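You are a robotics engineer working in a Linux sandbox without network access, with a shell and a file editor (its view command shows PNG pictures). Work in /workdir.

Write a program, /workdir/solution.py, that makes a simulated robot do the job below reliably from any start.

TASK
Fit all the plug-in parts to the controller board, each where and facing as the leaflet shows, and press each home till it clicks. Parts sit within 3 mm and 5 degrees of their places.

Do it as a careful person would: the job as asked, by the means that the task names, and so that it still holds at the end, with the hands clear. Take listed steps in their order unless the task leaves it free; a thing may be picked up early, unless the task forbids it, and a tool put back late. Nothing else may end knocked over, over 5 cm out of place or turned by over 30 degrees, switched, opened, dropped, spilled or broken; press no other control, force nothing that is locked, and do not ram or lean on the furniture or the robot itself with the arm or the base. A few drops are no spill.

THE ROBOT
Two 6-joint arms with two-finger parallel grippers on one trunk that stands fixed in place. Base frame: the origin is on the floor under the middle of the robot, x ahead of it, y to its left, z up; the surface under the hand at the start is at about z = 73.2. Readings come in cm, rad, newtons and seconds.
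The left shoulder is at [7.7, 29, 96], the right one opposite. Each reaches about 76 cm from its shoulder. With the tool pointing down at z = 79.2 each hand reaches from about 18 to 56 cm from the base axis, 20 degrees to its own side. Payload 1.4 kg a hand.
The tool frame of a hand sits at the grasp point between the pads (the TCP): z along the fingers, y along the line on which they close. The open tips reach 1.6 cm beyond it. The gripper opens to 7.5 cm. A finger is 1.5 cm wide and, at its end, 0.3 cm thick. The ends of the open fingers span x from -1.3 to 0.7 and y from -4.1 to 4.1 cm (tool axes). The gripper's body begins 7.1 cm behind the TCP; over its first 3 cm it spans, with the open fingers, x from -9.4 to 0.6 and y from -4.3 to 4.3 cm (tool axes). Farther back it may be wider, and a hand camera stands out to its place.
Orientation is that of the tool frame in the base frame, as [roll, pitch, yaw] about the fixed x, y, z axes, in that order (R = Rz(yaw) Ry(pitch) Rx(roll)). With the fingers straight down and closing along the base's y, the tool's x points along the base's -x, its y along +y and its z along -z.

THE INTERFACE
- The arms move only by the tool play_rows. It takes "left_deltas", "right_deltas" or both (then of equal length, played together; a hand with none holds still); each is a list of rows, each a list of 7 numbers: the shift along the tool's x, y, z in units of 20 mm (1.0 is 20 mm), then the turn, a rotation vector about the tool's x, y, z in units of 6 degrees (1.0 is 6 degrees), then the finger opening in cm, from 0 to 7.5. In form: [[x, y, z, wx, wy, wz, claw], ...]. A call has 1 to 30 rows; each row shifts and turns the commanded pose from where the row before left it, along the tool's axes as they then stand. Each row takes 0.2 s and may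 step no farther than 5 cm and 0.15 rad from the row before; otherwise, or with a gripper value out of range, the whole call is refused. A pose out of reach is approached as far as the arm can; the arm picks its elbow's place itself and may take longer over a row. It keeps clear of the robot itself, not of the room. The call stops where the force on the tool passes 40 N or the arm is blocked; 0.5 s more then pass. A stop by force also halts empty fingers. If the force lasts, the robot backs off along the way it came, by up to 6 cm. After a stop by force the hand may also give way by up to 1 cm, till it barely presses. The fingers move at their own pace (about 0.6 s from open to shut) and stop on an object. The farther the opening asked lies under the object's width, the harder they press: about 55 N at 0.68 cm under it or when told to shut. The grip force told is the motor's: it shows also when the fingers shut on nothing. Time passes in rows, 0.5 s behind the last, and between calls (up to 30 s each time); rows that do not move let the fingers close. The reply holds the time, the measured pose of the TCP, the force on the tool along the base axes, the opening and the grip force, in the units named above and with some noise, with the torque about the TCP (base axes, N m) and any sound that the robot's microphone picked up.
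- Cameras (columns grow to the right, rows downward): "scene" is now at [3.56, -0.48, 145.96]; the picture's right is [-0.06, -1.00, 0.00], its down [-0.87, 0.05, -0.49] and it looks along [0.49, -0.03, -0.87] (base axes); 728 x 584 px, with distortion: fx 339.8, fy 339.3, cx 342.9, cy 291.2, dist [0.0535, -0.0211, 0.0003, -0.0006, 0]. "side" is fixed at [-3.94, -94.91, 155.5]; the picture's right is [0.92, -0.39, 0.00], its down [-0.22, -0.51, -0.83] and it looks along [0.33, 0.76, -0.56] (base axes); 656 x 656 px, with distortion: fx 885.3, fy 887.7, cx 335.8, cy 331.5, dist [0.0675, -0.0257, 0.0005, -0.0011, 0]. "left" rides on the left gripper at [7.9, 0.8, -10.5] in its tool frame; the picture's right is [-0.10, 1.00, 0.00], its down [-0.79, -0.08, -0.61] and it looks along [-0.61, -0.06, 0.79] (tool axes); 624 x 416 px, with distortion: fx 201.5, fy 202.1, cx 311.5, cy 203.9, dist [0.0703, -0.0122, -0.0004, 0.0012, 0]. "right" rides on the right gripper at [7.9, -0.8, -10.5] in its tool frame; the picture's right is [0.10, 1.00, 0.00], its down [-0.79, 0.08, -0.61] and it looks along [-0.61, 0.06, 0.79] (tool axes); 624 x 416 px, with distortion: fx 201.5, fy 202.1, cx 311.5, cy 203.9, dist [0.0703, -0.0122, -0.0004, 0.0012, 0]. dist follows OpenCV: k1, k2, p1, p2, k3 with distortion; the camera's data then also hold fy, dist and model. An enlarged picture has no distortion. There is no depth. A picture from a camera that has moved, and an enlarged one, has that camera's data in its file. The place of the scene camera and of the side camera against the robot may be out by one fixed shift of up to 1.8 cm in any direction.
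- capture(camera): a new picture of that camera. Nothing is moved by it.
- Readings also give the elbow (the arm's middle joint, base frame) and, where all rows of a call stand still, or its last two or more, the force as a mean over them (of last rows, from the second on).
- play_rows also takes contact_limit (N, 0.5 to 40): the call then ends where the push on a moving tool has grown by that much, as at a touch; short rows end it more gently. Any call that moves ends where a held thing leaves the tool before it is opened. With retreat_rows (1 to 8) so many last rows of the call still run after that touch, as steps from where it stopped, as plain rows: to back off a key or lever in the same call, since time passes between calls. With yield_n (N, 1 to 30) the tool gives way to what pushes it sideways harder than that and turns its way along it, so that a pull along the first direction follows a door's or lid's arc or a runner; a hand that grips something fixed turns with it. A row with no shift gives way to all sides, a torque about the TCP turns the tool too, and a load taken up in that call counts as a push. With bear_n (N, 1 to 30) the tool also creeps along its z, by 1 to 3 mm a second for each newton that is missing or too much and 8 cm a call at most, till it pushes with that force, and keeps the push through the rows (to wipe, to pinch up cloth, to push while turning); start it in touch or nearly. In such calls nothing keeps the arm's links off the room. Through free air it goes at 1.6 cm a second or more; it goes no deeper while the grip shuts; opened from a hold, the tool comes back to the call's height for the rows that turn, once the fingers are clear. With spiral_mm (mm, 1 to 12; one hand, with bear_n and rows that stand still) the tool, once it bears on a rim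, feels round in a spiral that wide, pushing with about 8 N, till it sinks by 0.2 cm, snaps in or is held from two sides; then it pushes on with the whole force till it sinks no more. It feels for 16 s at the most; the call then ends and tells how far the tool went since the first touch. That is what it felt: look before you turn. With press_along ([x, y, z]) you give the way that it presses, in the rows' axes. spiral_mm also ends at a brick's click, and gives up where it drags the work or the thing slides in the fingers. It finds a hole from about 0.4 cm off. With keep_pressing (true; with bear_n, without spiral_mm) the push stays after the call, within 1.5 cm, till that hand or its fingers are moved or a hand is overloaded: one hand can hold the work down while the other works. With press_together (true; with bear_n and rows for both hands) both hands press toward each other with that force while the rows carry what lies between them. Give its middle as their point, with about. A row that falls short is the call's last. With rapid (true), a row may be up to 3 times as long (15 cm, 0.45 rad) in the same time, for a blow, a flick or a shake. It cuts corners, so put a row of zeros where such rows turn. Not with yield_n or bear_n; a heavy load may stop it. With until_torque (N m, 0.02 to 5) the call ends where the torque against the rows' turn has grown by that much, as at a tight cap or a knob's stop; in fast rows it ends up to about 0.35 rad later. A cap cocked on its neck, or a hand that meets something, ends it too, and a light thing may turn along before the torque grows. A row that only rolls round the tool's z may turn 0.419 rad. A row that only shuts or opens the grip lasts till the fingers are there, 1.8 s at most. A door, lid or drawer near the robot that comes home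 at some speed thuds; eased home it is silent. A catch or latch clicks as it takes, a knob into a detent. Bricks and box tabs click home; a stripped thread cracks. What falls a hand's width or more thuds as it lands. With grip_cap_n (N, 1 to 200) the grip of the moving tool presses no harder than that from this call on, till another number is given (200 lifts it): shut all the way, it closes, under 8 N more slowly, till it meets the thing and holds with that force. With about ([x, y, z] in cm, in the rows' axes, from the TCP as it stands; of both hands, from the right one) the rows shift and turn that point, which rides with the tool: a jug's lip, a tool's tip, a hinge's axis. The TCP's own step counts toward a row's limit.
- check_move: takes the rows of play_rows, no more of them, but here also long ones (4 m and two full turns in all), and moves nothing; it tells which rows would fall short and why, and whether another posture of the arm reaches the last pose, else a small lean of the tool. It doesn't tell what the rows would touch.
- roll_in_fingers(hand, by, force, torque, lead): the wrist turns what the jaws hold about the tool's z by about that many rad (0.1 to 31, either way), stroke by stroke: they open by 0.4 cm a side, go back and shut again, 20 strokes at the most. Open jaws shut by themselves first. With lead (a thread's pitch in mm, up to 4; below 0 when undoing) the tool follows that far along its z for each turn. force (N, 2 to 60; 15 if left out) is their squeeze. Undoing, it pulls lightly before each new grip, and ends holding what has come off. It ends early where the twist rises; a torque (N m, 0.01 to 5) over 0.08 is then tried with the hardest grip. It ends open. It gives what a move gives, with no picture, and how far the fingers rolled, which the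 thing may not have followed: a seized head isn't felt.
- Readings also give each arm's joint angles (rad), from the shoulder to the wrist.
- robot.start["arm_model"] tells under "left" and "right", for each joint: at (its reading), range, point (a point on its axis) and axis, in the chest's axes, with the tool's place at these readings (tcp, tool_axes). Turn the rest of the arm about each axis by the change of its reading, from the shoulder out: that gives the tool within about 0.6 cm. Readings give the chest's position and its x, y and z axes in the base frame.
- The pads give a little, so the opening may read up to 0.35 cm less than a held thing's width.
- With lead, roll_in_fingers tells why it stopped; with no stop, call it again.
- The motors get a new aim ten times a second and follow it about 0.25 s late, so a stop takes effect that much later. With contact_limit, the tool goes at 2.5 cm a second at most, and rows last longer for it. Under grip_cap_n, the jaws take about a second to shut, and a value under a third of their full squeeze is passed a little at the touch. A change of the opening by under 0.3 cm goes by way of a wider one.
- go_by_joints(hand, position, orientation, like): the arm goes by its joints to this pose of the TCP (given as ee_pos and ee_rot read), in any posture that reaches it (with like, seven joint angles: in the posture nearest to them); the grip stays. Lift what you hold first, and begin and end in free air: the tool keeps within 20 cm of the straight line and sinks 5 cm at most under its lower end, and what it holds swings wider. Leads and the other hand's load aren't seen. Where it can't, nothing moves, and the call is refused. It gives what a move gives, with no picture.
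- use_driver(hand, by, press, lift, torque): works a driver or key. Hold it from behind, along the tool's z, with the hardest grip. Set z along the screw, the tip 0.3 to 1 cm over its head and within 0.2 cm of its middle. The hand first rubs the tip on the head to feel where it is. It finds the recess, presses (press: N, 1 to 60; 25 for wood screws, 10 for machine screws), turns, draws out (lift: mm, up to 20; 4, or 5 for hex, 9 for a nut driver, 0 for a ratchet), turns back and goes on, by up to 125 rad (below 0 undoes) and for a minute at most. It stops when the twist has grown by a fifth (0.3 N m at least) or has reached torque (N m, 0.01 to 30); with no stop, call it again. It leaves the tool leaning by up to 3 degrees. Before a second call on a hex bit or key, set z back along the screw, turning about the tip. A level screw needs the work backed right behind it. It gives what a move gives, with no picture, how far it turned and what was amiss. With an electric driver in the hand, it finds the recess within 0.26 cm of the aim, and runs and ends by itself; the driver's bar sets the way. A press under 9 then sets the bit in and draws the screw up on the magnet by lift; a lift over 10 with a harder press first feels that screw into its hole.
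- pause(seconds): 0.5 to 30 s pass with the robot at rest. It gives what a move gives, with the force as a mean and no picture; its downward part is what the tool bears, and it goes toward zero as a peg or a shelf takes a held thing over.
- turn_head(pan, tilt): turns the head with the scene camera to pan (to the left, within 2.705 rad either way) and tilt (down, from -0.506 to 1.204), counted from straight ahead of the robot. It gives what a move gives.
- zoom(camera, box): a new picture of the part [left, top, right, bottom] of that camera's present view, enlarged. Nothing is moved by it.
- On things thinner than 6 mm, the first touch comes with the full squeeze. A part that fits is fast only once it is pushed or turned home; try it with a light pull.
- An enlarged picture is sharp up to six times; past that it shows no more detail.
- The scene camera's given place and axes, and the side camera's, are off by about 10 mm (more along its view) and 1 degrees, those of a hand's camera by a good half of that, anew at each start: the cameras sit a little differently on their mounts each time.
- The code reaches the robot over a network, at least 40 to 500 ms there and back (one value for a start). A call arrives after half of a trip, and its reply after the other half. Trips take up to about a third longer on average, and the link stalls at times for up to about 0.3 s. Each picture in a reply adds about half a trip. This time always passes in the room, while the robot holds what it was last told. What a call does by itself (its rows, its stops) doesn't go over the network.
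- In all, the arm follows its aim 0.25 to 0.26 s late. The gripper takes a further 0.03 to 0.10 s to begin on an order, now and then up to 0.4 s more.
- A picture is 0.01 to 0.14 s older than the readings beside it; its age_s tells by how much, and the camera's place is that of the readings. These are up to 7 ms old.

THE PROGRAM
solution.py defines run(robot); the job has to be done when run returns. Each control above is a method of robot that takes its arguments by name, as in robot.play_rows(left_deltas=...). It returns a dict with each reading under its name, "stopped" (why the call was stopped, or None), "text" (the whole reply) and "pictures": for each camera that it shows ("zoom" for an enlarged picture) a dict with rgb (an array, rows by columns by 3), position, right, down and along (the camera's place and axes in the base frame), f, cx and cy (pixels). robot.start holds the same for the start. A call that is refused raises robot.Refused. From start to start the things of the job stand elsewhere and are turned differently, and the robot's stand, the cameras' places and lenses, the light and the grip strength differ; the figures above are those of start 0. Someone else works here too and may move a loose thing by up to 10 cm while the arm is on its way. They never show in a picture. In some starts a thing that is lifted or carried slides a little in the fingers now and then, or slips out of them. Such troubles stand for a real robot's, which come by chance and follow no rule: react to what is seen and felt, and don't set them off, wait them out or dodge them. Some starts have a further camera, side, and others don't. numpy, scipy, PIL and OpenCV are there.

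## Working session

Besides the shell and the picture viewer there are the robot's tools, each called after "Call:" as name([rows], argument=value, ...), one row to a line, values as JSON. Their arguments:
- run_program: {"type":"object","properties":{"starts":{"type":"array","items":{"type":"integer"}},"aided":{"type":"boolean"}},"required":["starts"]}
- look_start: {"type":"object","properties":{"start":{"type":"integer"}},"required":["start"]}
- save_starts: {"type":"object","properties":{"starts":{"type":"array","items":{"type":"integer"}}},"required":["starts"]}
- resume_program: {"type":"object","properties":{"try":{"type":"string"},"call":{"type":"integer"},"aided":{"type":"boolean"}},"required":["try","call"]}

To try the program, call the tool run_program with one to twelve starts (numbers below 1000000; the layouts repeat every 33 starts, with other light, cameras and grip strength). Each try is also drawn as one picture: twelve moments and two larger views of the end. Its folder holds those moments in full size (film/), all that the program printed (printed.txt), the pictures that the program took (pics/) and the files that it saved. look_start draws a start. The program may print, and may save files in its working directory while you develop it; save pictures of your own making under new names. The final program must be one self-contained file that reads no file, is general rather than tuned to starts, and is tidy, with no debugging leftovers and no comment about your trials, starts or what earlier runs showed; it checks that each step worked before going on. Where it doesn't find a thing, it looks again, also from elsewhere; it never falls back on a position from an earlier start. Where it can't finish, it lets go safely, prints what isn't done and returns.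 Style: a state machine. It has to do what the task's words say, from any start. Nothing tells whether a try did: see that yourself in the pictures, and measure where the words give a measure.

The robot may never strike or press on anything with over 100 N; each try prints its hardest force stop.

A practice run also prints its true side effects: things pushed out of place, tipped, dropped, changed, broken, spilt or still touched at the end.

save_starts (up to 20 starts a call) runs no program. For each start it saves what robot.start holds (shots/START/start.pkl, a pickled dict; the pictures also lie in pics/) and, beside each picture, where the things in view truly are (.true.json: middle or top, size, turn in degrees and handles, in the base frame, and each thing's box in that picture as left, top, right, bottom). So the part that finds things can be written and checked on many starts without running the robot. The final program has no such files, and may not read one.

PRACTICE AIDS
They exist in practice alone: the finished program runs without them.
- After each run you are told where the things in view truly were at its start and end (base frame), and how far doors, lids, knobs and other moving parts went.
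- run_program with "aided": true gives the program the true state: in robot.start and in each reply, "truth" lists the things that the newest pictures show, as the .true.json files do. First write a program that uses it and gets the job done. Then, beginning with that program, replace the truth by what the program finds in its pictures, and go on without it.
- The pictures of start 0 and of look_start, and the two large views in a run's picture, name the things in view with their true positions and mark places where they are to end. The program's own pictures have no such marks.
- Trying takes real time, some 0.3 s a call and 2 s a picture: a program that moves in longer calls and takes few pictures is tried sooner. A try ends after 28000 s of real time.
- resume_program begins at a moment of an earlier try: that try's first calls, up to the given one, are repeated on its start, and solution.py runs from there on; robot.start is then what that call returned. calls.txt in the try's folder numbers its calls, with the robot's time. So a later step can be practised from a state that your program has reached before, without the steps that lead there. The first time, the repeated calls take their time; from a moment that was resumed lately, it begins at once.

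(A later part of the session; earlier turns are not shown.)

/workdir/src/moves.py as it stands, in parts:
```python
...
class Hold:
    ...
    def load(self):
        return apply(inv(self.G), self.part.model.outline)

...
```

```bash
cd /workdir && cat src/finder.py src/dev.py
```

```text
from scene import *

# ---------------------------------------------------------------- finding a part in a picture

ANY_SHADE, UPPER_SHADE, SIDE_SHADE = np.array([(0.3, 1.2), (1.9, 1.0), (0.7, 0.55)], np.float32)
SUNK = 1.1
BLACK, WHITE = MATERIAL_INDEX["black"], MATERIAL_INDEX["white"]


def likeness(misfit):
    return 1 / (1 + (misfit / 1.1) ** 3)


def render(model, T, C, rays):
    """The depth along each ray and the look of what it meets: twice the material, plus one on an upper face."""
    depth, hit, face = model.cast(C, rays)
    upper = T[2, face // 2] * (2 * (face % 2) - 1) > 0.6
    return depth, np.where(hit >= 0, 2 * model.material[hit] + upper, -1)


class Evidence:
    """For a grid over part of a picture: how much better each material explains it than what is known to be there."""

    def __init__(self, picture, camera, low, high, step, known, distance):
        self.picture, self.camera, self.step = picture, camera, step
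        self.uv = grid(low, high, step)
        self.rays = picture.rays(self.uv)
        self.rgb = sum(picture.sample(self.uv + 0.25 * step * np.array(d)) for d in ((1, 1), (1, -1), (-1, 1), (-1, -1))) / 4
        self.depth, look = np.full(self.uv.shape[:2], np.inf), np.full(self.uv.shape[:2], -1)
        self.blind = ~picture.inside(self.uv) | (self.rgb.max(2) < 1)
        for thing in known:
            C = inv(camera) @ thing.T
            near = within(picture, thing.model, C, self.uv)
            if near.any():
                depth, looks = render(thing.model, thing.T, C, self.rays[near])
                look[near] = np.where(depth < self.depth[near], looks, look[near])
                self.depth[near] = np.minimum(depth, self.depth[near])
                self.blind[near] |= np.isfinite(depth) & thing.rough
        for blocker, C in picture.blockers:
            self.blind |= np.isfinite(blocker.depths(C, self.rays.reshape(-1, 3))).reshape(self.blind.shape)
        around = self.surroundings(picture.f / distance)
        self.bounce = 0.65 + 0.35 * around[0] / (around[0] @ GREY + 1)[..., None]
        self.usual = np.max([likeness(1.7 * tint_misfit(self.rgb, colour, ANY_SHADE, 0.2)) for colour in around], axis=0)
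        self.usual = np.maximum(self.usual, self.stripes(distance))
        self.usual[cv2.erode((look >= 0).astype(np.uint8), np.ones((3, 3))) > 0] = 0
        for k in np.unique(look[look >= 0]):
            near = cv2.dilate((look == k).astype(np.uint8), np.ones((3, 3))) > 0
            shade = SHADES[k // 2] * (1 if k % 2 else SIDE_SHADE)
            misfit = tint_misfit(self.rgb[near], COLOURS[k // 2], shade, 0.25)
            self.usual[near] = np.maximum(self.usual[near], likeness(misfit * (1.5 if k % 2 else 0.9)))
        self.foam, self.gains = look == 2 * MATERIAL_INDEX["pink"] + 1, {}

    def surroundings(self, pixels_per_cm):
        """The prevailing colours at three places around each point."""
        picture = self.picture
        if picture.backdrop is None:
            shrink = int(pixels_per_cm / 3) + 1
            small = np.minimum(picture.image[shrink // 2::shrink, shrink // 2::shrink], 255).astype(np.uint8)
            padded = cv2.copyMakeBorder(small, *[20] * 4, cv2.BORDER_REFLECT)
            picture.backdrop = cv2.medianBlur(padded, 27)[20:-20, 20:-20].astype(np.float32), shrink
        small, shrink = picture.backdrop
        return [cv2.remap(small, (self.uv / shrink + side).astype(np.float32), None, cv2.INTER_LINEAR,
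                          borderMode=cv2.BORDER_REPLICATE) for side in ((0, 3), (6, -4), (-6, -4))]

    def stripes(self, distance):
        """How well each point is explained as part of a long seam or edge of the table."""
        V = inv(self.camera)
        P = self.rays * np.minimum((TABLE_GUESS - self.camera[2, 3]) / np.minimum(self.rays @ self.camera[2, :3], -1e-3),
                                   3 * distance)[..., None]
        best = 0
        for axis in V[:3, :2].T:
            ends = [self.picture.sample(self.picture.project(P + d * axis)) for d in (-9.0, 9.0)]
            best = np.maximum(best, np.minimum(*(likeness(1.7 * tint_misfit(self.rgb, c, ANY_SHADE, 0.2)) for c in ends)))
        return best

    def gain(self, material, upper):
        if (material, upper) not in self.gains:
            colour = COLOURS[material] if upper else COLOURS[material] * self.bounce
            like = likeness(tint_misfit(self.rgb, colour, SHADES[material] * (UPPER_SHADE if upper else SIDE_SHADE)))
            self.gains[material, upper] = np.where(self.blind, 0, like - np.maximum(self.usual, 0.3)).astype(np.float32)
        return self.gains[material, upper]

    def surplus(self, material):
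        return np.maximum(np.maximum(self.gain(material, 0), self.gain(material, 1)), 0)


def spots(evidence, kind, shares, distance, allowed, count):
    """The pixels around which patches of a part's size and of these colours are left unexplained."""
    sigma = 0.4 * kind.model.radius * evidence.picture.f / distance / evidence.step
    amount = 1.0
    for material, share in shares.items():
        surplus = evidence.surplus(material) * allowed
        patches = cv2.GaussianBlur(surplus, (0, 0), sigma) - cv2.GaussianBlur(surplus, (0, 0), 2.5 * sigma)
        amount = amount * (np.maximum(patches, 0) + 0.005) ** (share ** 0.5 / sum(s ** 0.5 for s in shares.values()))
    found, least = [], max(0.1 * amount.max(), 0.012)
    while len(found) < count and amount.max() > least:
        v, u = np.unravel_index(amount.argmax(), amount.shape)
        found.append(evidence.uv[v, u])
        cv2.circle(amount, (int(u), int(v)), int(2.4 * sigma), 0, -1)
    return found


class Sighting:
    """A part's pose in the base frame, with how well its areas and its edges agree with the picture."""

    def __init__(self, T, areas, edges):
        self.T, self.areas, self.edges, self.score = T, areas, edges, areas + edges


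class Search:
    """The search for one kind of part around a pixel, in every way that it can lie."""

    def __init__(self, kind, picture, camera, pixel, bench, known):
        self.kind, self.model, self.picture, self.camera, self.known = kind, kind.model, picture, camera, known
        self.ray = camera[:3, :3] @ picture.rays(pixel)
        distance = (bench.table + 1.5 - camera[2, 3]) / self.ray[2]
        self.cell = self.model.radius ** 0.7 / 17
        self.play = int(0.45 * self.model.radius / self.cell)
        step = self.cell * picture.f / distance
        half = (1.45 * self.model.radius / self.cell + self.play + 4) * step
        self.seen = Evidence(picture, camera, pixel - half, pixel + half, step, known, distance)
        self.gains = np.zeros((2 * len(MATERIALS) + 1,) + self.seen.depth.shape, np.float32)
        for m in np.unique(self.model.material):
            self.gains[2 * m:2 * m + 2] = self.seen.gain(m, 0), self.seen.gain(m, 1)
        self.gains[-1] = -0.5 * self.seen.surplus(kind.colour)
        if kind.colour == BLACK:
            self.gains[2 * BLACK:2 * BLACK + 2] = np.clip(self.gains[2 * BLACK:2 * BLACK + 2], -0.15, 0.15)
            self.gains[-1] = -0.25 * self.seen.surplus(BLACK) - 0.5 * self.seen.surplus(WHITE)
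        a, b, c = self.model.high - self.model.low
        self.area = (a * b + b * c + a * c) / 3
        self.floors = self.find_floors(bench)

    def on_ray(self, z, ray=None):
        ray = self.ray if ray is None else ray
        return self.camera[:3, 3] + ray * (z - self.camera[2, 3]) / ray[2]

    def find_floors(self, bench):
        """The heights of the surfaces that the part may lie on here."""
        around = grid((-0.8, -0.8), (0.9, 0.9), 0.2).reshape(-1, 2)
        floors = []
        for z in bench.table + np.array([0.0, 0.8, Bench.FOAM_HEIGHT, BOARD_HEIGHT, BOARD_HEIGHT + 0.9]):
            heights = np.concatenate([bench.relief.at(self.on_ray(z + h)[:2] + around) for h in (0.3, 1.2)])
            if np.mean(np.abs(heights - z) < 0.25) > 0.08:
                floors.append(z)
        return [(z, z > bench.table + 1.2) for z in floors or [bench.table]]

    def rate(self, T, play):
        """How well the areas agree at the best small shift of the pose T, and the pose so shifted."""
        seen, C = self.seen, inv(self.camera) @ T
        corners = (self.picture.project(apply(C, self.model.outline)) - seen.uv[0, 0]) / seen.step
        limits = np.array(seen.depth.shape[::-1]) - play
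        (u0, v0), (u1, v1) = (np.clip(c, play, limits).astype(int) for c in (corners.min(0) - 2, corners.max(0) + 4))
        if min(u1 - u0, v1 - v0) < 3:
            return -1.0, T
        depth, look = (a.reshape(v1 - v0, -1) for a in render(self.model, T, C, seen.rays[v0:v1, u0:u1].reshape(-1, 3)))
        v, u = np.nonzero(cv2.dilate((look >= 0).astype(np.uint8), np.ones((5, 5))))
        look, depth = look[v, u], np.where(look >= 0, depth, 0)[v, u]
        shifts = grid((-play, -play), (play + 1, play + 1), 2 if play > 3 else 1).reshape(-1, 2)
        v, u = v + v0 + shifts[:, 1:], u + u0 + shifts[:, :1]
        scores = (self.gains[look, v, u] * (depth < seen.depth[v, u] + 0.05)).sum(1) * self.cell ** 2 / self.area
        middle = apply(C, self.model.centre)
        ray = self.picture.rays(self.picture.project(middle) + seen.step * shifts[scores.argmax()])
        middle = apply(T, self.model.centre)
        return scores.max(), shifted(T, self.on_ray(middle[2], self.camera[:3, :3] @ ray) - middle)

    def lying(self, R, floor, ray=None):
        """The pose with the turn R, its middle on the ray and its lowest point on the floor."""
        z = floor - ((self.model.corners - self.model.centre) @ R[2]).min()
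        return pose(R, self.on_ray(z, ray) - R @ self.model.centre)

    def climb(self, score, T, floor):
        for step in (0.2, 0.2, 0.2, 0.1, 0.1):
            ray = apply(T, self.model.centre) - self.camera[:3, 3]
            tries = [self.rate(self.lying(rot(s * step * axis) @ T[:3, :3], floor, ray), 2) for axis in np.eye(3) for s in (-1, 1)]
            score, T = max(tries + [(score + 0.01, T)], key=lambda t: t[0])
        return T

    def polish(self, T, firm):
        """Fit the edges from the pose T on; firm keeps its tilt."""
        picture, V = self.picture, inv(self.camera)
        blockers, picture.blockers = picture.blockers, picture.blockers + [
            (thing.model, V @ thing.T) for thing in self.known
            if np.linalg.norm(thing.middle - T[:3, 3]) < thing.model.radius + self.model.radius + 2]
        tilt, first = 0.03 if firm else 0.2, max(2.5, 1.8 * self.seen.step)
        got = fit(self.model, [(picture, self.camera)], T, (first, 0.7 * first, 2.5, 2, 2),
                  (T, information((tilt, tilt, 0.5), (2, 2, 0.15 if firm else 0.4))), max(2.5, self.seen.step))
        picture.blockers = blockers
        return Sighting(got.T, self.rate(got.T, 0)[0], got.support * min(1.0, got.count / 40))

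    def best(self, keep=5):
        """The best sightings, the best one first."""
        tries = []
        for k, rest in enumerate(self.kind.rests):
            floors = [z for z, _ in self.floors] + [z - SUNK for z, soft in self.floors if soft and k == 0]
            for floor in floors:
                for yaw in np.arange(0, math.pi * (1 if self.kind.reversible and abs(rest[2, 2]) > 0.9 else 2), math.pi / 9):
                    tries.append((*self.rate(self.lying(rz(yaw) @ rest, floor), self.play), floor))
        tries.sort(key=lambda t: -t[0])
        chosen = []
        for score, T, floor in tries:
            if len(chosen) < keep and all(angle_between(T, c[1]) > 0.6 or abs(floor - c[2]) > 0.5 for c in chosen):
                chosen.append((*self.rate(T, 2), floor))
        found = [self.polish(T, True) for _, T, _ in chosen]
        if max(s.edges for s in found) < 0.7:
            for sighting in (self.polish(self.climb(*c), False) for c in chosen):
                sighting.score -= 0.06
                found.append(sighting)
        return sorted(found, key=lambda s: -s.score)


class Sweep:
    """The search for several parts all over a picture."""

    SURE, DOUBTFUL = 1.08, 0.6

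    def __init__(self, picture, camera, bench, known, distance):
        self.picture, self.camera, self.bench, self.distance = picture, camera, bench, distance
        self.known, self.tried = bench.things + known, []
        step = max(2, round(0.15 * picture.f / distance))
        self.seen = Evidence(picture, camera, np.zeros(2), picture.size, step, self.known, distance)
        rays = self.seen.rays @ camera[:3, :3].T
        P = camera[:3, 3] + rays * (bench.table - camera[2, 3]) / np.minimum(rays[..., 2:], -1e-3)
        x, y, _ = np.moveaxis(apply(inv(bench.board.T), P), 2, 0)
        self.allowed = (np.abs(x) < 52) & (y > -23) & (P[..., 0] < 78)

    def claim(self, thing):
        self.known.append(thing)
        C = inv(self.camera) @ thing.T
        near = within(self.picture, thing.model, C, self.seen.uv)
        self.allowed[near] &= ~np.isfinite(thing.model.depths(C, self.seen.rays[near]))

    def confirm(self, part):
        """Whether a part is still seen in its pose."""
        V, distance = inv(self.camera), np.linalg.norm(part.middle - self.camera[:3, 3])
        search = Search(part.kind, self.picture, self.camera, self.picture.project(apply(V, part.middle)), self.bench, self.known)
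        start = self.camera @ best_shift(part.model, self.picture, V @ part.T, 0.6 * self.picture.f / distance, 3.0)
        sighting = search.polish(start, True)
        if sighting.score < 0.95 or angle_between(sighting.T, part.T) > 0.2:
            return False
        self.claim(part)
        return True

    def pixels(self, kind, thorough):
        """Where to search for a kind of part; for a drab one in the foams first."""
        plain = [{m: 1.0} for m in kind.shares if m != BLACK]
        tries = [(shares, self.allowed, 4) for shares in plain] if thorough else [(kind.shares, self.allowed, 3)]
        if kind.drab and not thorough:
            tries.insert(0, (plain[0], self.allowed & self.seen.foam, 1))
        for shares, allowed, count in tries:
            for pixel in spots(self.seen, kind, shares, self.distance, allowed, count):
                if not any(k is kind and np.linalg.norm(p - pixel) < 4 * self.seen.step for k, p in self.tried):
                    self.tried.append((kind, pixel))
                    yield pixel

    def sightings(self, part, thorough):
        for pixel in self.pixels(part.kind, thorough):
            sighting = Search(part.kind, self.picture, self.camera, pixel, self.bench, self.known).best(4)[0]
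            middle = apply(sighting.T, part.model.centre)
            if sighting.T[2, 2] > 0.95:
                sighting.score += 0.2 if self.bench.in_foam(middle) else 0.06
            if all(np.linalg.norm(middle - p) > 1.2 for p in part.ghosts):
                yield sighting

    def find(self, parts):
        """Set the poses of the parts that are seen; gives those that are not."""
        missing, doubtful = sorted(parts, key=lambda part: (part.kind.drab, -part.model.radius)), []
        for thorough in (False, True):
            for part in list(missing):
                for sighting in self.sightings(part, thorough):
                    if sighting.score > self.SURE + 0.2 * part.kind.drab:
                        part.T, part.score = sighting.T, sighting.score
                        self.claim(part)
                        missing.remove(part)
                        break
                    doubtful.append((sighting, part.kind))
        for sighting, kind in sorted(doubtful, key=lambda d: -d[0].score):
            part, middle = next((p for p in missing if p.kind is kind), None), apply(sighting.T, kind.model.centre)
            taken = any(np.linalg.norm(thing.middle - middle) < 1.5 for thing in self.known if isinstance(thing, Part))
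            if part is not None and sighting.score > self.DOUBTFUL and not taken:
                part.T, part.score = sighting.T, sighting.score
                self.claim(part)
                missing.remove(part)
        return missing
"""Development wrapper: logs states, plans and looks; may limit the steps."""
import sys,time,pickle,traceback
import job,moves
from job import *
np.set_printoptions(precision=2,suppress=True,linewidth=200)
class Spy:
    def __init__(s,r): s.r=r;s.n=0;s.start=r.start;s.Refused=r.Refused;s.t=0;s.real={}
    def __getattr__(s,k):
        f=getattr(s.r,k)
        def g(**a):
            t0=time.time();rep=f(**a);s.n+=1;s.t=rep.get('t',s.t);s.real[k]=s.real.get(k,0)+time.time()-t0
            if rep.get('stopped') or rep.get('heard'): print('   #%d'%s.n,k,'STOP',rep.get('stopped'),'HEARD',rep.get('heard'))
            extra=[x for x in rep if x not in KNOWN and not x.startswith(('left_','right_')) and 'times' not in x and 'allow a turn' not in x]
            if extra: print('   #%d extra'%s.n,{x:rep[x] for x in extra})
            return rep
        return g
KNOWN={'stopped','text','t','chest position','chest axes','head pan, tilt','pictures','taken','heard'}
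def gs(g):
    f=int(g.family[0]);ph=(f%48//2)*15;ph-=360*(ph>180)
    return '%s%+d%s tip%s'%('xy?'[f//48],ph,'-+'[f%2],apply(g.G[0],[-.09,0,1.6]).round(2).tolist())
def ps(p):
    if not np.isfinite(p.cost): return 'NONE'
    return '%.1f %s %s %s'%(p.cost,p.arm.hand[0],gs(p.grasp),p.action)+(' > '+gs(p.taken) if p.action=='pass' else '')+(' %s'%(p.T[:3,3].round()) if p.action!='fit' else '')
def pe(a,b,c=np.zeros(3)):
    e=pose_error(a,b,c);return '%s %s'%(np.degrees(e[:3]).round(1),e[3:])
LOG=[]
def wrap_fn(owner,name,after,before=None):
    f=getattr(owner,name)
    def g(*a,**k):
        pre=before(*a,**k) if before else None
        r=f(*a,**k);after(r,pre,*a,**k);return r
    g.__name__=name;setattr(owner,name,g)
def main(robot,skip=(),clear=True,only_clear=False,limit=2400):
    cv2.setNumThreads(1)
    spy=Spy(robot);J=Job(spy);J.given_up=set(skip);t0=time.time();c0=time.process_time()
    if not clear:
        for p in J.loose: p.moves=6
    def look(r,pre,arm,*a,**k):
        r.n=spy.n;LOG.append(dict(n=spy.n,hand=arm.hand,camera=arm.camera(),mount=arm.camera_on_tool(),width=arm.width,gains=arm.gains,state=J.now,kind=J.part and J.part.kind.name,T=J.part and J.part.T,C=J.hold and J.hold.C,grasp=J.hold and J.hold.grasp,seen=J.seen,seat=J.plan and J.plan.T,fitted=list(J.fitted),others=[(p.kind.name,p.T) for p in J.others(J.part)]))
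    wrap_fn(Arm,'look',look)
    def see(r,pre,h,p): print('   #%d hold %.2f w%.2f'%(spy.n,h.support,h.arm.width),pe(h.arm.camera_on_tool()@h.C,h.arm.camera_on_tool()@pre,h.grasp.contact[0]));LOG[-1]['C2']=h.C
    wrap_fn(Hold,'see',see,lambda h,p:h.C)
    def loc(r,pre,arm,part,*a): print('   #%d locate %.2f'%(spy.n,part.score),None if r is None else pe(r,part.T,part.model.centre));LOG[-1]['found']=r
    wrap_fn(job,'locate',loc)
    def bd(r,pre,m,p,C,place,reach): print('   #%d board %.2f'%(spy.n,r.support),pe(r.T,C,place));LOG[-1]['board']=r.T
    wrap_fn(job,'board_in',bd)
    def off(*a,**k):
        r=inv(J.seen)@J.hold.T;print('      off',r[:3,3]-[0,0,J.part.kind.depth],np.degrees(rotvec(r)).round(1),'F',J.hold.arm.force.round(),np.array(J.hold.errors[-3:]))
    wrap_fn(Job,'sight',off);wrap_fn(Hold,'rests_at',off)
    wrap_fn(Job,'plan_pick',lambda r,pre,*a:print('   plan',ps(r)))
    wrap_fn(Planner,'carry_on',lambda r,pre,*a:print('   next',ps(r)))
    wrap_fn(Arm,'reach',lambda r,pre,arm,goal,within=np.inf,**k:within<9 and print('   reach %d calls'%(spy.n-pre),(inv(goal)@arm.tool)[:3,3]),lambda *a,**k:spy.n)
    wrap_fn(Arm,'creep',lambda r,pre,*a:a[2]>3 and print('   creep',r,spy.n-pre),lambda *a:spy.n)
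    wrap_fn(Arm,'find_fingers',lambda r,pre,*a:print('   fingers',r))
    wrap_fn(Calibration,'add',lambda r,pre,c,arm,p,got:print('   #%d cal %.2f'%(spy.n,got.support),pre),lambda c,arm,p,got:pe(got.T,inv(arm.camera())@c.board,BOARD.centre))
    def pushed(r,pre,arm,q,point,F,*a):
        if J.now=='loosen': print('   stroke',apply(inv(J.bench.board.T),arm.tool@[0,0,1.2,1]if 0 else apply(arm.tool,[0,0,1.2])),'yaw %.0f'%np.degrees(np.arctan2(arm.tool[1,1],arm.tool[0,1])),'w',arm.width,'tq',arm.reply[arm.hand+'_wrist_torque'][2])
        if J.now=='press': print('   push',F[2],arm.force.round(),r)
    wrap_fn(Arm,'push',pushed)
    state=J.begin
    try:
        while state is not None and spy.t<limit:
            J.now=state.__name__
            if J.now=='approach' and only_clear and J.due: break
            print('[%d t%.0f r%.0f] %s'%(spy.n,spy.t,time.time()-t0,J.now),J.part.kind.name if J.part and J.now!='choose' else '')
            try: state=state()
            except Trouble as e: print('TROUBLE',e);TR.append('%d:%s'%(spy.n,e));state=J.recover
            if J.now=='find_parts':
                for p in J.loose: print('   ',p.kind.name,None if p.T is None else '%s tilt %.0f yaw %.0f score %.2f'%(p.middle.round(1),np.degrees(np.arccos(np.clip(p.T[2,2],-1,1))),np.degrees(np.arctan2(p.T[1,0],p.T[0,0])),p.score))
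    except Exception: traceback.print_exc(file=sys.stdout)
    if J.bench: J.bench.view=None
    pickle.dump(dict(log=LOG,bench=J.bench,errors=[a.errors for a in J.arms]),open('log.pkl','wb'))
    print('\n'*3+'real %.0f cpu %.0f sim %.0f calls %d'%(time.time()-t0,time.process_time()-c0,spy.t,spy.n),{k:round(v) for k,v in spy.real.items()},'fitted',sorted(J.fitted),TR)
TR=[]
```

```bash
cd /workdir && cat src/vision.py src/scene.py
```

```text
from geom import *

# ---------------------------------------------------------------- box models and their fit to pictures

# Material: colour (RGB) of an upper face in ordinary light, darkest and brightest share of it that is to be expected.
MATERIALS = {
    "blue": ((32, 66, 142), 0.3, 1.6), "purple": ((82, 44, 130), 0.3, 1.6),
    "red": ((190, 50, 46), 0.28, 1.4), "yellow": ((214, 175, 45), 0.3, 1.35),
    "orange": ((222, 123, 50), 0.3, 1.35), "green": ((60, 148, 80), 0.26, 1.5),
    "grey": ((146, 149, 159), 0.3, 1.4), "white": ((205, 205, 206), 0.3, 1.4),
    "black": ((44, 44, 48), 0.2, 1.9), "gold": ((105, 90, 48), 0.25, 2.0),
    "silver": ((160, 160, 164), 0.3, 1.7), "pcb": ((42, 110, 65), 0.35, 1.6),
    "steel": ((84, 92, 103), 0.35, 1.6), "pink": ((189, 137, 151), 0.35, 1.3),
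}
MATERIAL_INDEX = {name: i for i, name in enumerate(MATERIALS)}
COLOURS = np.array([m[0] for m in MATERIALS.values()], np.float32)
SHADES = np.array([m[1:] for m in MATERIALS.values()], np.float32)
GREY = np.full(3, 1 / 3, np.float32)
CORNERS = np.array([(i, j, k) for i in (0, 1) for j in (0, 1) for k in (0, 1)], float)


def tint_misfit(rgb, colour, shade, sheen=0.38):
    """How far colours are from what a colour can look like in shade or with some sheen; 1 is doubtful."""
    level, own_level = rgb @ GREY, colour @ GREY + 1e-3
    tint, own_tint = rgb - level[..., None], colour - own_level[..., None]
    plain = level / own_level
    by_tint = dot(tint, own_tint) / (dot(own_tint, own_tint) + 1e-3)
    rest = tint - np.clip(by_tint, (1 - sheen) * plain, 1.2 * plain)[..., None] * own_tint
    off_level = np.log((plain + 0.02) / np.clip(plain + 0.02, shade[..., 0], shade[..., 1])) / 0.25
    return np.sqrt(dot(rest, rest) / (0.13 * level + 5.0) ** 2 + off_level ** 2)


def colour_misfit(rgb, material):
    return tint_misfit(rgb, COLOURS[material], SHADES[material])


class Picture:
    """An undistorted picture with its camera's told pose T."""

    def __init__(self, rgb, f, cx, cy, T):
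        self.rgb, self.f, self.c, self.T = rgb, f, np.array([cx, cy], float), T
        self.size = np.array(rgb.shape[1::-1])
        self.blockers = []
        self.balance(1.0)

    def balance(self, gains):
        self.image = cv2.GaussianBlur(self.rgb * np.float32(gains), (0, 0), 0.7)
        self.backdrop = None

    @classmethod
    def of(cls, p):
        axes = Rotation.from_matrix(np.column_stack([p["right"], p["down"], p["along"]])).as_matrix()
        return cls(np.ascontiguousarray(p["rgb"]), p["f"], p["cx"], p["cy"], pose(axes, p["position"]))

    def project(self, P):
        return self.c + self.f * P[..., :2] / np.maximum(P[..., 2:], 0.5)

    def rays(self, uv):
        return np.concatenate([(uv - self.c) / self.f, np.ones(uv.shape[:-1] + (1,))], -1)

    def inside(self, uv, margin=0.0):
        return np.all((uv >= margin) & (uv <= self.size - 1 - margin), axis=-1)

    def sample(self, uv):
        flat = uv.reshape(len(uv), -1, 2).astype(np.float32)
        got = cv2.remap(self.image, flat, None, cv2.INTER_LINEAR, borderMode=cv2.BORDER_REPLICATE)
        return got.reshape(uv.shape[:-1] + (3,))

    def hidden(self, P):
        """Which points (camera frame) lie behind one of the blockers."""
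        out = np.zeros(len(P), bool)
        for blocker, C in self.blockers:
            out |= blocker.depths(C, P / P[:, 2:]) < P[:, 2] - 0.06
        return out


class Model:
    """A rigid thing of boxes: (x0, x1, y0, y1, z0, z1, material[, weight of its edges])."""

    def __init__(self, boxes):
        self.boxes = boxes
        spans = np.array([b[:6] for b in boxes], float).reshape(-1, 3, 2)
        self.lo, self.hi = spans.min(2), spans.max(2)
        self.material = np.array([MATERIAL_INDEX[b[6]] for b in boxes])
        self.weight = np.array([b[7] if len(b) > 7 else 1.0 for b in boxes])
        self.low, self.high = self.lo.min(0), self.hi.max(0)
        self.centre = (self.low + self.high) / 2
        self.radius = np.linalg.norm(self.high - self.low) / 2
        self.corners = (self.lo[:, None] + CORNERS * (self.hi - self.lo)[:, None]).reshape(-1, 3)
        self.outline = self.low + CORNERS * (self.high - self.low)
        self.sampled = {}

    def cast(self, C, rays):
        """Depth, box and face (0..5) that each camera ray meets first; C is the model's pose in the camera."""
        if len(rays) > 8000:
            return tuple(map(np.concatenate, zip(self.cast(C, rays[:8000]), self.cast(C, rays[8000:]))))
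        origin = inv(C)[:3, 3].astype(np.float32)
        d = (rays @ C[:3, :3]).astype(np.float32)
        step = 1 / np.where(np.abs(d) < 1e-7, np.float32(1e-7), d)
        lo, hi = self.lo.astype(np.float32) - origin, self.hi.astype(np.float32) - origin
        near, far, entries = None, None, []
        for k in range(3):
            a, b = step[:, k, None] * lo[:, k], step[:, k, None] * hi[:, k]
            entries.append(np.minimum(a, b))
            near = entries[k] if k == 0 else np.maximum(near, entries[k])
            far = np.maximum(a, b) if k == 0 else np.minimum(far, np.maximum(a, b))
        near = np.where((near < far) & (near > 0), near, np.inf)
        box = near.argmin(1)
        rows = np.arange(len(d))
        depth = near[rows, box]
        axis = np.argmax([e[rows, box] for e in entries], axis=0)
        return depth, np.where(np.isfinite(depth), box, -1), 2 * axis + (d[rows, axis] < 0)

    def depths(self, C, rays):
        return self.cast(C, rays)[0]

    def edge_points(self, spacing):
        """Points along all box edges: box, place in the box (0..1 each way) and the edge's axis."""
        key = round(2 * math.log2(spacing))
        if key not in self.sampled:
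            box, place, axis = [], [], []
            for i in np.flatnonzero(self.weight > 0):
                for a in range(3):
                    n = int((self.hi[i, a] - self.lo[i, a]) / 2 ** (key / 2) + 0.3)
                    if n:
                        p = np.repeat(CORNERS[CORNERS[:, a] == 0], n, axis=0)
                        p[:, a] = np.tile((np.arange(n) + 0.75) / (n + 0.5), 4)
                        box.append(np.full(4 * n, i))
                        place.append(p)
                        axis.append(np.full(4 * n, a))
            self.sampled[key] = tuple(np.concatenate(x) for x in (box, place, axis))
        return self.sampled[key]

    def points(self, box, place):
        return self.lo[box] + place * (self.hi[box] - self.lo[box])


class Edges:
    """The points of a model's edges that a picture should show, with the materials on their two sides."""

    def __init__(self, model, picture, C, pixels=5.0):
        distance = max(apply(C, model.centre)[2], 5.0)
        box, place, axis = model.edge_points(pixels * distance / picture.f)
        P = model.points(box, place)
        eye = inv(C)[:3, 3]
        facing = np.where(place == 0, eye < P, np.where(place == 1, eye > P, False)).any(1)
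        Q = apply(C, P)
        keep = facing & (Q[:, 2] > 3) & picture.inside(picture.project(Q), 4)
        keep[keep] = ~picture.hidden(Q[keep])
        box, place, axis, P, Q = box[keep], place[keep], axis[keep], P[keep], Q[keep]
        uv = picture.project(Q)
        normal = edge_normals(picture, C, Q, axis)
        (da, ba, fa), (db, bb, fb) = (model.cast(C, picture.rays(uv + s * normal * 0.0015 * picture.f / distance))
                                      for s in (-1, 1))
        ma, mb = np.where(ba >= 0, model.material[ba], -1), np.where(bb >= 0, model.material[bb], -1)
        seen = np.abs(np.minimum(da, db) - Q[:, 2]) < 0.025
        seen &= (ma != mb) | (fa != fb)
        seen &= np.abs((C[:3, :3].T[axis] * Q).sum(1)) < 0.97 * np.linalg.norm(Q, axis=1)
        self.box, self.place, self.axis, self.P = box[seen], place[seen], axis[seen], P[seen]
        self.sides = np.column_stack([ma, mb])[seen]
        self.faces = np.column_stack([fa, fb])[seen]
        self.weight = model.weight[self.box] * np.where(ma == mb, 0.5, 1.0)[seen]

    def search(self, picture, C, reach):
        """Where each point's edge lies in the picture: pixels, normals and how clear the find is (0..1)."""
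        Q = apply(C, self.P)
        uv, normal = picture.project(Q), edge_normals(picture, C, Q, self.axis)
        n = int(math.ceil(reach)) + 1
        steps = np.arange(-n - 2, n + 3, dtype=np.float32)
        line = uv[:, None] + steps[:, None] * normal[:, None]
        along = 1.2 * normal[:, None, ::-1] * (1, -1)
        rgb = (picture.sample(line) + picture.sample(line + along) + picture.sample(line - along)) / 3
        slope = np.linalg.norm(rgb[:, 3:-1] - rgb[:, 1:-3], axis=2)
        score = slope / (slope + 0.1 * rgb[:, 2:-2].mean(2) + 8.0)
        for side, colours in enumerate((rgb[:, :-4], rgb[:, 4:])):
            material = self.sides[:, side, None]
            fits = 1 / (1 + (colour_misfit(colours, np.maximum(material, 0)) / 1.5) ** 2)
            score *= np.where(material >= 0, 0.1 + 0.9 * fits, 0.8)
        expected = COLOURS[self.sides[:, 1]] - COLOURS[self.sides[:, 0]]
        known = (self.sides >= 0).all(1) & (self.sides[:, 0] != self.sides[:, 1])
        against = np.einsum("ksc,kc->ks", rgb[:, 3:-1] - rgb[:, 1:-3], expected) < 0
        score = np.where(known[:, None] & against, 0.4 * score, score)[:, 1:-1]
        peak = (slope[:, 1:-1] >= slope[:, :-2]) & (slope[:, 1:-1] > slope[:, 2:])
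        offsets = steps[3:-3]
        best = np.argmax(score * peak * np.exp(-0.7 * (offsets / reach) ** 2), axis=1)
        rows = np.arange(len(uv))
        a, b, c = (slope[rows, best + k] for k in range(3))
        shift = offsets[best] + np.clip(0.5 * (a - c) / np.minimum(a - 2 * b + c, -1e-6), -0.5, 0.5)
        return uv + shift[:, None] * normal, normal, (score * peak)[rows, best]


def edge_normals(picture, C, Q, axis):
    t = picture.project(Q + 0.01 * C[:3, :3].T[axis]) - picture.project(Q)
    t /= np.linalg.norm(t, axis=1, keepdims=True) + 1e-12
    return t[:, ::-1] * (1, -1)


def edge_system(picture, Q, found, normal, pivot):
    """Pixel misses along the normals, and their change with a turn about the pivot and a shift (camera axes)."""
    miss = ((found - picture.project(Q)) * normal).sum(1)
    g = np.column_stack([normal, -(normal * Q[:, :2]).sum(1) / Q[:, 2]]) * (picture.f / Q[:, 2:])
    return miss, np.hstack([np.cross(Q - pivot, g), g])


class Fit:
    """A fitted pose T, its information matrix (turn about the model's centre, shift) and the share of edges met."""

    def __init__(self, T, information, support, count):
        self.T, self.information, self.support, self.count = T, information, support, count


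def fit(model, views, T, reaches=(8, 5, 3, 2, 2), prior=None, pixels=5.0):
    """Fit the pose T of a model to views: (picture, its camera's pose). prior is (pose, information matrix)."""
    views = [(picture, inv(camera)) for picture, camera in views]
    H, support, count, edges, placed = np.zeros((6, 6)), 0.0, 0, None, None
    for reach in reaches:
        if placed is None or angle_between(placed, T) > 0.04 or np.linalg.norm(placed[:3, 3] - T[:3, 3]) > 0.25:
            edges, placed = [Edges(model, picture, V @ T, pixels) for picture, V in views], T
        used = [(picture, V, e, e.search(picture, V @ T, reach)) for (picture, V), e in zip(views, edges) if len(e.P)]
        count = sum(len(e.P) for e in edges)
        if count < 8:
            return Fit(T, np.zeros((6, 6)), 0.0, count)
        for scale in (reach * 0.6, reach * 0.35, reach * 0.25):
            centre = apply(T, model.centre)
            H, b, met, total = np.zeros((6, 6)), np.zeros(6), 0.0, 0.0
            for picture, V, e, (found, normal, clear) in used:
                miss, J = edge_system(picture, apply(V @ T, e.P), found, normal, apply(V, centre))
                J = np.hstack([J[:, :3] @ V[:3, :3], J[:, 3:] @ V[:3, :3]])
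                w = e.weight * clear / (1 + (miss / max(scale, 0.6)) ** 2) ** 2
                H += J.T @ (J * w[:, None]) * 0.5
                b += J.T @ (miss * w) * 0.5
                met += np.sum(e.weight * np.minimum(clear / 0.3, 1) / (1 + (miss / 1.2) ** 4))
                total += e.weight.sum()
            support = met / total
            A = H + np.diag([3.0, 3.0, 3.0, 1.0, 1.0, 1.0])
            if prior is not None:
                A = A + prior[1]
                b = b + prior[1] @ pose_error(prior[0], T, model.centre)
            step = np.linalg.solve(A, b)
            T = shifted(turned(T, step[:3], centre), step[3:])
    return Fit(T, H, support, count)


def pose_error(goal, T, point):
    """The turn about a point of T's own and the shift of that point that take T to the goal."""
    return np.concatenate([rotvec(goal[:3, :3] @ T[:3, :3].T), apply(goal, point) - apply(T, point)])


def information(turn, shift):
    return np.diag(1 / np.concatenate([np.broadcast_to(turn, 3), np.broadcast_to(shift, 3)]) ** 2)


def best_shift(model, picture, C, radius, pixels=5.0):
    """C turned about the camera so that the model's edges meet the picture's best, within radius pixels."""
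    e = Edges(model, picture, C, pixels)
    if len(e.P) < 8:
        return C
    Q = apply(C, e.P)
    uv, normal = picture.project(Q), edge_normals(picture, C, Q, e.axis)
    shrink = 2 if radius > 12 else 1
    lo = np.maximum(uv.min(0) - radius - 6, 0).astype(int)
    hi = np.minimum(uv.max(0) + radius + 7, picture.size).astype(int)
    image = cv2.GaussianBlur(picture.image[lo[1]:hi[1], lo[0]:hi[0]], (0, 0), 0.5 * shrink)[::shrink, ::shrink]
    gx, gy = (cv2.Sobel(image, cv2.CV_32F, 1 - k, k) / 4 for k in (0, 1))
    floor = 0.12 * image.mean(2) + 10
    r = int(radius / shrink)
    pad = r + 3
    maps = []
    for k in range(8):
        g = np.linalg.norm(gx * math.cos(k * math.pi / 8) + gy * math.sin(k * math.pi / 8), axis=2)
        full = np.sqrt((gx ** 2 + gy ** 2).sum(2)) + 1e-3
        maps.append(np.pad(cv2.blur(g / (g + floor) * (g / full) ** 3, (2, 2)), pad))
    likely = {m: np.pad(0.15 + 0.85 / (1 + (colour_misfit(image, m) / 1.5) ** 2), pad)
              for m in np.unique(e.sides[e.sides >= 0])}
    total = np.zeros((2 * r + 1, 2 * r + 1), np.float32)
    direction = np.round(np.arctan2(normal[:, 1], normal[:, 0]) / (math.pi / 8)).astype(int) % 8

    def window(a, p):
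        x, y = np.round((p - lo) / shrink).astype(int) + 3
        return a[y:y + 2 * r + 1, x:x + 2 * r + 1]

    for i in np.linspace(0, len(uv) - 1, min(len(uv), 700)).astype(int):
        s = e.weight[i] * window(maps[direction[i]], uv[i])
        for side, sign in enumerate((-1, 1)):
            if e.sides[i, side] >= 0:
                s = s * window(likely[e.sides[i, side]], uv[i] + 2.5 * sign * normal[i])
        total += s
    y, x = np.unravel_index(np.argmax(total), total.shape)
    middle = uv.mean(0)
    a, b = (unit(picture.rays(p)) for p in (middle, middle + shrink * np.array([x - r, y - r])))
    return turned(C, np.cross(a, b), np.zeros(3))


def find_near(model, picture, C, radius, turns=(0.0,), prior=None, pixels=5.0):
    """The best fit around a roughly known pose C in the camera, tried at several turns about the line of sight."""
    best = None
    for angle in turns:
        centre = apply(C, model.centre)
        start = best_shift(model, picture, turned(C, angle * unit(centre), centre), radius, pixels)
        first = min(12.0, max(3.0, 0.06 * model.radius * picture.f / centre[2]))
        got = fit(model, [(picture, np.eye(4))], start, (first, 0.7 * first, 0.5 * first, 2.5, 2, 2),
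                  None if prior is None else (start, prior), pixels)
        if best is None or got.support > best.support:
            best = got
    return best
from arms import *

# ---------------------------------------------------------------- the bench as the head's camera shows it

TABLE_GUESS = 73.2
SURVEY_F = 1650.0


def stitch(tiles):
    """One picture from enlarged pictures that share a camera pose."""
    spans = np.array([[-t.c / t.f, (t.size - 1 - t.c) / t.f] for t in tiles]) * SURVEY_F
    centre = -np.floor(spans[:, 0].min(0))
    width, height = (np.ceil(spans[:, 1].max(0)) + centre + 1).astype(int)
    rgb = np.zeros((height, width, 3), np.uint8)
    for t in tiles:
        s = SURVEY_F / t.f
        M = np.column_stack([s * np.eye(2), centre - s * t.c])
        seen = cv2.warpAffine(np.ones(t.rgb.shape[:2], np.uint8), M, (width, height), flags=cv2.INTER_NEAREST) > 0
        rgb[seen] = cv2.warpAffine(t.rgb, M, (width, height), flags=cv2.INTER_CUBIC, borderMode=cv2.BORDER_REPLICATE)[seen]
    return Picture(rgb, SURVEY_F, *centre, tiles[0].T)


def from_above(picture, camera, z, low, high, cell):
    """The picture laid onto the level plane z: rows go along the base's x, columns along its y."""
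    x, y = np.meshgrid(*(np.arange(a, b, cell) + cell / 2 for a, b in zip(low, high)), indexing="ij")
    return picture.sample(picture.project(apply(inv(camera), np.stack([x, y, np.full_like(x, z)], -1))))


def find_board(picture):
    """The board's fitted pose in the camera's frame."""
    low, cell, z = np.array([15.0, -45.0]), 0.3, TABLE_GUESS + BOARD_HEIGHT
    rgb = from_above(picture, picture.T, z, low, (70, 45), cell)
    green = ((rgb[..., 1] > 1.6 * rgb[..., 0]) & (rgb[..., 1] > 1.25 * rgb[..., 2])).astype(np.float32)
    x, y = np.meshgrid(*[np.arange(-45, 46) * cell] * 2, indexing="ij")
    found = []
    for yaw in np.radians(np.arange(-180, 0, 4)):
        beyond = np.maximum(np.abs(x * math.cos(yaw) + y * math.sin(yaw)) - 9, np.abs(y * math.cos(yaw) - x * math.sin(yaw)) - 6.1)
        shape = np.where(beyond < -1.2, 0.4, np.where(beyond < 0, 1.0, -1.0 * (beyond < 1.5)))
        score = cv2.filter2D(green, -1, shape.astype(np.float32), borderType=cv2.BORDER_CONSTANT)
        found.append((score.max(), yaw, low + cell * (np.array(np.unravel_index(score.argmax(), score.shape)) + 0.5)))
    _, yaw, middle = max(found, key=lambda f: f[0])
    tries = [find_near(BOARD, picture, inv(picture.T) @ pose(rz(yaw + turn), (*middle, z)), 24, (-0.04, 0, 0.04),
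                       information(0.03, 2.0), 4.0) for turn in (0, math.pi)]
    return max(tries, key=lambda f: f.support)


def white_gains(picture, C):
    """The colour gains that bring the board's white parts to their usual shade; None if too few are in view."""
    uv = grid(np.zeros(2), picture.size, 3).reshape(-1, 2)
    uv = uv[within(picture, BOARD, C, uv)]
    rays = picture.rays(uv)
    depth, hit, face = BOARD.cast(C, rays)
    white = (hit >= 0) & (BOARD.material[hit] == MATERIAL_INDEX["white"]) & (face == 5)
    white[white] = ~picture.hidden(rays[white] * depth[white, None])
    if white.sum() < 40:
        return None
    u, v = uv[white].astype(int).T
    rgb = picture.rgb[v, u].astype(float)
    level = rgb.sum(1)
    return 200 / np.median(rgb[(level >= np.percentile(level, 55)) & (level <= np.percentile(level, 90))], axis=0)


def grid(low, high, step):
    return np.stack(np.meshgrid(*(np.arange(a, b, step) for a, b in zip(low, high))), -1)


def within(picture, model, C, uv):
    corners = picture.project(apply(C, model.outline))
    return np.all((uv >= corners.min(0)) & (uv <= corners.max(0)), axis=-1)


class Relief:
    """A map of the greatest height over each spot of the table."""

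    LOW, SHAPE, CELL = np.array([5.0, -68.0]), (820, 1360), 0.1

    def __init__(self, heights):
        self.heights, self.grown = heights, {}

    def with_things(self, things):
        heights = self.heights.copy()
        for thing in things:
            window, tops = thing.tops()
            np.maximum(heights[window], tops, out=heights[window])
        return Relief(heights)

    def heights_at(self, x, y, margin=0.0):
        """The greatest height within a margin of each spot."""
        if margin not in self.grown:
            n = 2 * round(margin / self.CELL) + 1
            self.grown[margin] = cv2.dilate(self.heights, cv2.getStructuringElement(cv2.MORPH_ELLIPSE, (n, n))).ravel()
        rows, columns = (np.clip((v - float(low)) / self.CELL, 0, n - 1).astype(np.int32)
                         for v, low, n in zip((x, y), self.LOW, self.SHAPE))
        return self.grown[margin][rows * self.SHAPE[1] + columns]

    def at(self, P, margin=0.0):
        return self.heights_at(P[..., 0], P[..., 1], margin)


class Thing:
    """A model at a pose T; that of a rough thing tells only what room it takes, not how it looks."""

    def __init__(self, model, T, rough=False):
        self.model, self.T, self.rough, self.mapped = model, T, rough, (None,)

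    @property
    def middle(self):
        return apply(self.T, self.model.centre)

    def tops(self):
        """The window of the relief map that the thing covers, and its heights there."""
        if self.mapped[0] is not self.T:
            cells = (apply(self.T, self.model.outline)[:, :2] - Relief.LOW) / Relief.CELL
            low, high = (np.clip(c, 0, Relief.SHAPE).astype(int) for c in (cells.min(0), cells.max(0) + 1))
            spots = Relief.LOW + (grid(low, high, 1).transpose(1, 0, 2) + 0.5) * Relief.CELL
            eye = self.middle + (0, 0, 500)
            rays = np.concatenate([(spots - eye[:2]) / 500, -np.ones(spots.shape[:2] + (1,))], -1)
            depth = self.model.depths(shifted(self.T, -eye), rays.reshape(-1, 3)).reshape(spots.shape[:2])
            self.mapped = self.T, np.s_[low[0]:high[0], low[1]:high[1]], (eye[2] - depth).astype(np.float32)
        return self.mapped[1:]


class Part(Thing):
    """A plug-in part. T is None while its place is unknown; ghosts are places where it was wrongly thought to be."""

    def __init__(self, kind):
        super().__init__(kind.model, None)
        self.kind, self.ghosts, self.score, self.moves = kind, [], 0.0, 0


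class Bench:
    """What stands still: the table, the board, and the foams, trays and leaflets around it."""

    FOAM_HEIGHT, CLUTTER_HEIGHT, LEAFLET_LEAN, CELL = 1.5, 3.0, 0.32, 0.2

    def __init__(self, picture, camera, board):
        self.board, self.table = Thing(BOARD, board), board[2, 3] - BOARD_HEIGHT
        self.view = picture, camera
        r, g, b = np.moveaxis(self.from_above(self.FOAM_HEIGHT), 2, 0)
        self.foams = self.blocks((r > 1.22 * g) & (r < 1.7 * g) & (b > g) & (r > 120), "pink", 100, self.FOAM_HEIGHT)
        self.others = (self.blocks((r > 2.2 * g) & (r > 2.2 * b) & (g < 1.4 * b), "red", 25, self.CLUTTER_HEIGHT) +
                       self.blocks((g > 2.2 * b) & (r > g) & (r < 1.45 * g), "yellow", 17, self.CLUTTER_HEIGHT) +
                       self.leaflets())
        self.things = [self.board] + self.foams + self.others
        self.relief = Relief(np.full(Relief.SHAPE, self.table, np.float32)).with_things(self.things)

    def in_foam(self, point):
        return any(np.all(np.abs(apply(inv(foam.T), point)[:2]) < foam.model.high[:2]) for foam in self.foams)

    def from_above(self, height):
        high = Relief.LOW + np.array(Relief.SHAPE) * Relief.CELL
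        return from_above(*self.view, self.table + height, Relief.LOW, high, self.CELL)

    def regions(self, mask, least_area):
        """The corners (base frame) of the hulls around a mask's large regions."""
        mask = cv2.morphologyEx(mask.astype(np.uint8), cv2.MORPH_OPEN, np.ones((3, 3)))
        outlines = cv2.findContours(mask, cv2.RETR_EXTERNAL, cv2.CHAIN_APPROX_SIMPLE)[0]
        return [Relief.LOW + (cv2.approxPolyDP(cv2.convexHull(c), 1.0, True)[:, 0, ::-1] + 0.5) * self.CELL
                for c in outlines if cv2.contourArea(c) * self.CELL ** 2 > least_area]

    def blocks(self, mask, material, least_area, height):
        found = []
        for corners in self.regions(mask, least_area):
            middle, size, turn = cv2.minAreaRect(corners.astype(np.float32))
            if middle[0] > self.board.T[0, 3] - 18 and max(size) < 30:
                model = Model([box(0, 0, size[0] + self.CELL, size[1] + self.CELL, 0, height, material)])
                found.append(Thing(model, pose(rz(math.radians(turn)), (*middle, self.table)), material != "pink"))
        return found

    def leaflets(self):
        rgb = self.from_above(0)
        found = []
        for corners in self.regions((rgb.min(2) > 110) & (np.ptp(rgb, axis=2) < 0.13 * rgb.max(2)), 60):
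            edges = [(a, b) for a, b in zip(corners, np.roll(corners, 1, axis=0))
                     if abs(b[1] - a[1]) > 1.5 * abs(b[0] - a[0]) and self.board.T[0, 3] < (a[0] + b[0]) / 2 < corners[:, 0].mean()]
            if edges:
                a, b = sorted(max(edges, key=lambda e: abs(e[1][1] - e[0][1])), key=lambda p: -p[1])
                R = rz(math.atan2(b[1] - a[1], b[0] - a[0])) @ rx(-self.LEAFLET_LEAN)
                model = Model([box(0, 0.4, np.linalg.norm(b - a) + 1.5, 1.4, 0, 29, "white")])
                found.append(Thing(model, pose(R, (*(a + b) / 2, self.table)), True))
        return found
```

```bash
cd /workdir && cat tmp/ed.py; cat tmp/ck2.py | head -50; cat src/devs.py; python - <<'E'
import json,glob,pickle
d=json.load(open(glob.glob('shots/27/pics/*scene.true.json')[0]))
print(type(d)); print(json.dumps(d)[:1500])
E
```

```text
def sub(fn,*pairs):
    s=open('/workdir/src/'+fn).read()
    for a,b in zip(pairs[::2],pairs[1::2]):
        assert s.count(a)==1,(fn,s.count(a),a)
        s=s.replace(a,b)
    open('/workdir/src/'+fn,'w').write(s)
def between(fn,a,b,new):
    s=open('/workdir/src/'+fn).read()
    assert s.count(a)==1,(fn,s.count(a),a)
    i=s.index(a);j=s.index(b,i) if b else len(s)
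    open('/workdir/src/'+fn,'w').write(s[:i]+new+s[j:])
import pickle,sys,re,collections;sys.path.insert(0,'src')
from job import *
from scipy.optimize import least_squares
np.set_printoptions(precision=1,suppress=True,linewidth=200)
good,edge=pickle.load(open('tmp/body.pkl','rb'))
S=np.array([(0,0,0),(-4.4,0,-6),(-4.4,0,-11),(-4.4,0,-16.6),(8.2,0,-11.5),(-4.4,4,-5),(-4.4,-4,-5)])
def pts(L):
    out=[]
    for h,q in L:
        T,P,A=arm_chain(h,q);out.append(np.vstack([apply(T,S),P[3],P[1],P[2]])*(1,SIDE[h],1))
    return np.array(out)
G,E=pts(good),pts(edge)
G=G[G[:,:8,0].min(1)<30]
def dist(PP,x):
    P=PP[:,:8]
    X,Z,Y,ru,rb,zb=x[:6];r=np.concatenate([[0],x[6:]])
    d=np.stack([P[...,0]-X,P[...,2]-Z,np.abs(P[...,1])-Y],-1)
    a=np.linalg.norm(np.maximum(d,0),axis=-1)+np.minimum(d.max(-1),0)-r
    s,e=PP[:,8:9],PP[:,9:10];t=np.clip(dot(P-s,e-s)/dot(e-s,e-s),0,1)
    b=np.linalg.norm(P-s-t[...,None]*(e-s),axis=-1)-r-ru
    c=np.linalg.norm(np.stack([P[...,0]-6,P[...,1]-30,np.maximum(P[...,2]-zb,0)],-1),axis=-1)-r-rb
    return np.concatenate([a,b,c],1)
def res(x): return np.concatenate([dist(E,x).min(1),np.minimum(dist(G,x).min(1),0),0.05*(x[6:]-1)])
best=None
for Z in (84,88,92):
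  for X in (15,19):
   for rb in (5,12):
    r=least_squares(res,[X,Z,45,6,rb,96]+[1]*7,loss='soft_l1',f_scale=.5)
    if best is None or r.cost<best.cost: best=r
x=best.x;print(x,best.cost);d=dist(E,x);print(np.percentile(d.min(1),[0,5,25,50,75,90,95,100]),np.bincount(d.argmin(1),minlength=24).reshape(3,8));print(np.sort(dist(G,x).min(1))[:30])
for k in np.argsort(-d.min(1))[:8]: print(d[k].min().round(1),edge[k][1].round(2).tolist(),E[k,[0,1,3,4,7]].ravel())
from devlib import *
from scene import *
def survey_dir(s):
    return (sorted(glob.glob(f'/workdir/runs/006_start{s}')+glob.glob(f'/workdir/runs/022_start{s}')) or [d for d in sorted(glob.glob(f'/workdir/runs/*_start{s}')) if int(d.split('/')[-1][:3])>22])[0]
LAY=[0,1,2,3,4,5,6,7,8,9,10,11,13,17,27]
def mosaic(s): return stitch([load(f) for f in sorted(glob.glob(survey_dir(s)+'/pics/*zoom.png'))[:8]])
def truth(s): return json.load(open(f'/workdir/shots/{s%33}/pics/000_scene.true.json'))['things']
def prepared(s):
    fn=f'/workdir/tmp/sv{s}.pkl'
    if not os.path.exists(fn):
        p=mosaic(s);f=find_board(p);pickle.dump((p.rgb,p.f,p.c,p.T,f.T),open(fn,'wb'))
    rgb,f,c,T,C=pickle.load(open(fn,'rb'))
    card=[t for t in truth(s) if t['name']=='memory card'][0]['centre']
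    B=pose(rz(-np.pi/2),[card[0]-7.3,card[1]-29.0,75.26])
    return Picture(rgb,f,*c,T),C,B
def bench_of(s):
    p,C,B=prepared(s);p.balance(white_gains(p,C));cam=B@inv(C)
    return p,cam,Bench(p,cam,B)
<class 'dict'>
{"time_s": 0.0, "things": [{"name": "stepper driver", "centre": [51.9, 13.8, 74.3], "size": [1.5, 2.0, 2.3], "yaw": 131.0, "tilt": 0, "foot_top_z": [73.2, 75.5]}, {"name": "stepper driver", "centre": [29.1, 27.4, 74.3], "size": [1.5, 2.0, 2.3], "yaw": -157.0, "tilt": 0, "foot_top_z": [73.2, 75.5], "box": [202, 355, 214, 365]}, {"name": "stepper driver", "centre": [59.6, 19.4, 74.3], "size": [1.5, 2.0, 2.3], "yaw": -125.0, "tilt": 0, "foot_top_z": [73.2, 75.5]}, {"name": "stepper driver", "centre": [60.5, 10.2, 74.3], "size": [1.5, 2.0, 2.3], "yaw": -80.0, "tilt": 0, "foot_top_z": [73.2, 75.5], "box": [286, 244, 293, 253]}, {"name": "processor module", "centre": [33.9, 14.8, 74.1], "size": [5.1, 2.1, 1.8], "yaw": 29.0, "tilt": 0, "foot_top_z": [73.2, 75.0], "box": [258, 327, 274, 348]}, {"name": "relay", "centre": [35.4, -4.1, 74.9], "size": [1.6, 2.3, 3.4], "yaw": 49.0, "tilt": 0, "foot_top_z": [73.2, 76.6], "box": [339, 320, 350, 334]}, {"name": "memory card", "centre": [54.8, 28.0, 75.0], "size": [2.4, 0.2, 3.2], "yaw": -90.0, "tilt": 2, "foot_top_z": [73.4, 76.6]}, {"name": "terminal plug", "centre": [59.9, -5.7, 74.2], "size": [2.1, 1.5, 2.1], "yaw": 78.0, "tilt": 0, "foot_top_z": [73.2, 75.3], "box": [341, 245, 350, 253]}, {"name": "terminal plug", "centre": [60.2, -12.6, 74.2], "size": [1.6, 1.5, 2.1], "yaw": -50.0, "tilt": 0, "foot_top_z": [73.2, 75.3]}, {"name": "terminal plug", "centre": [35.0, -32.1, 74.2], "size": [1.1, 1.5, 2.1], "yaw": -116.0, "tilt": 0, "foot_to
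```

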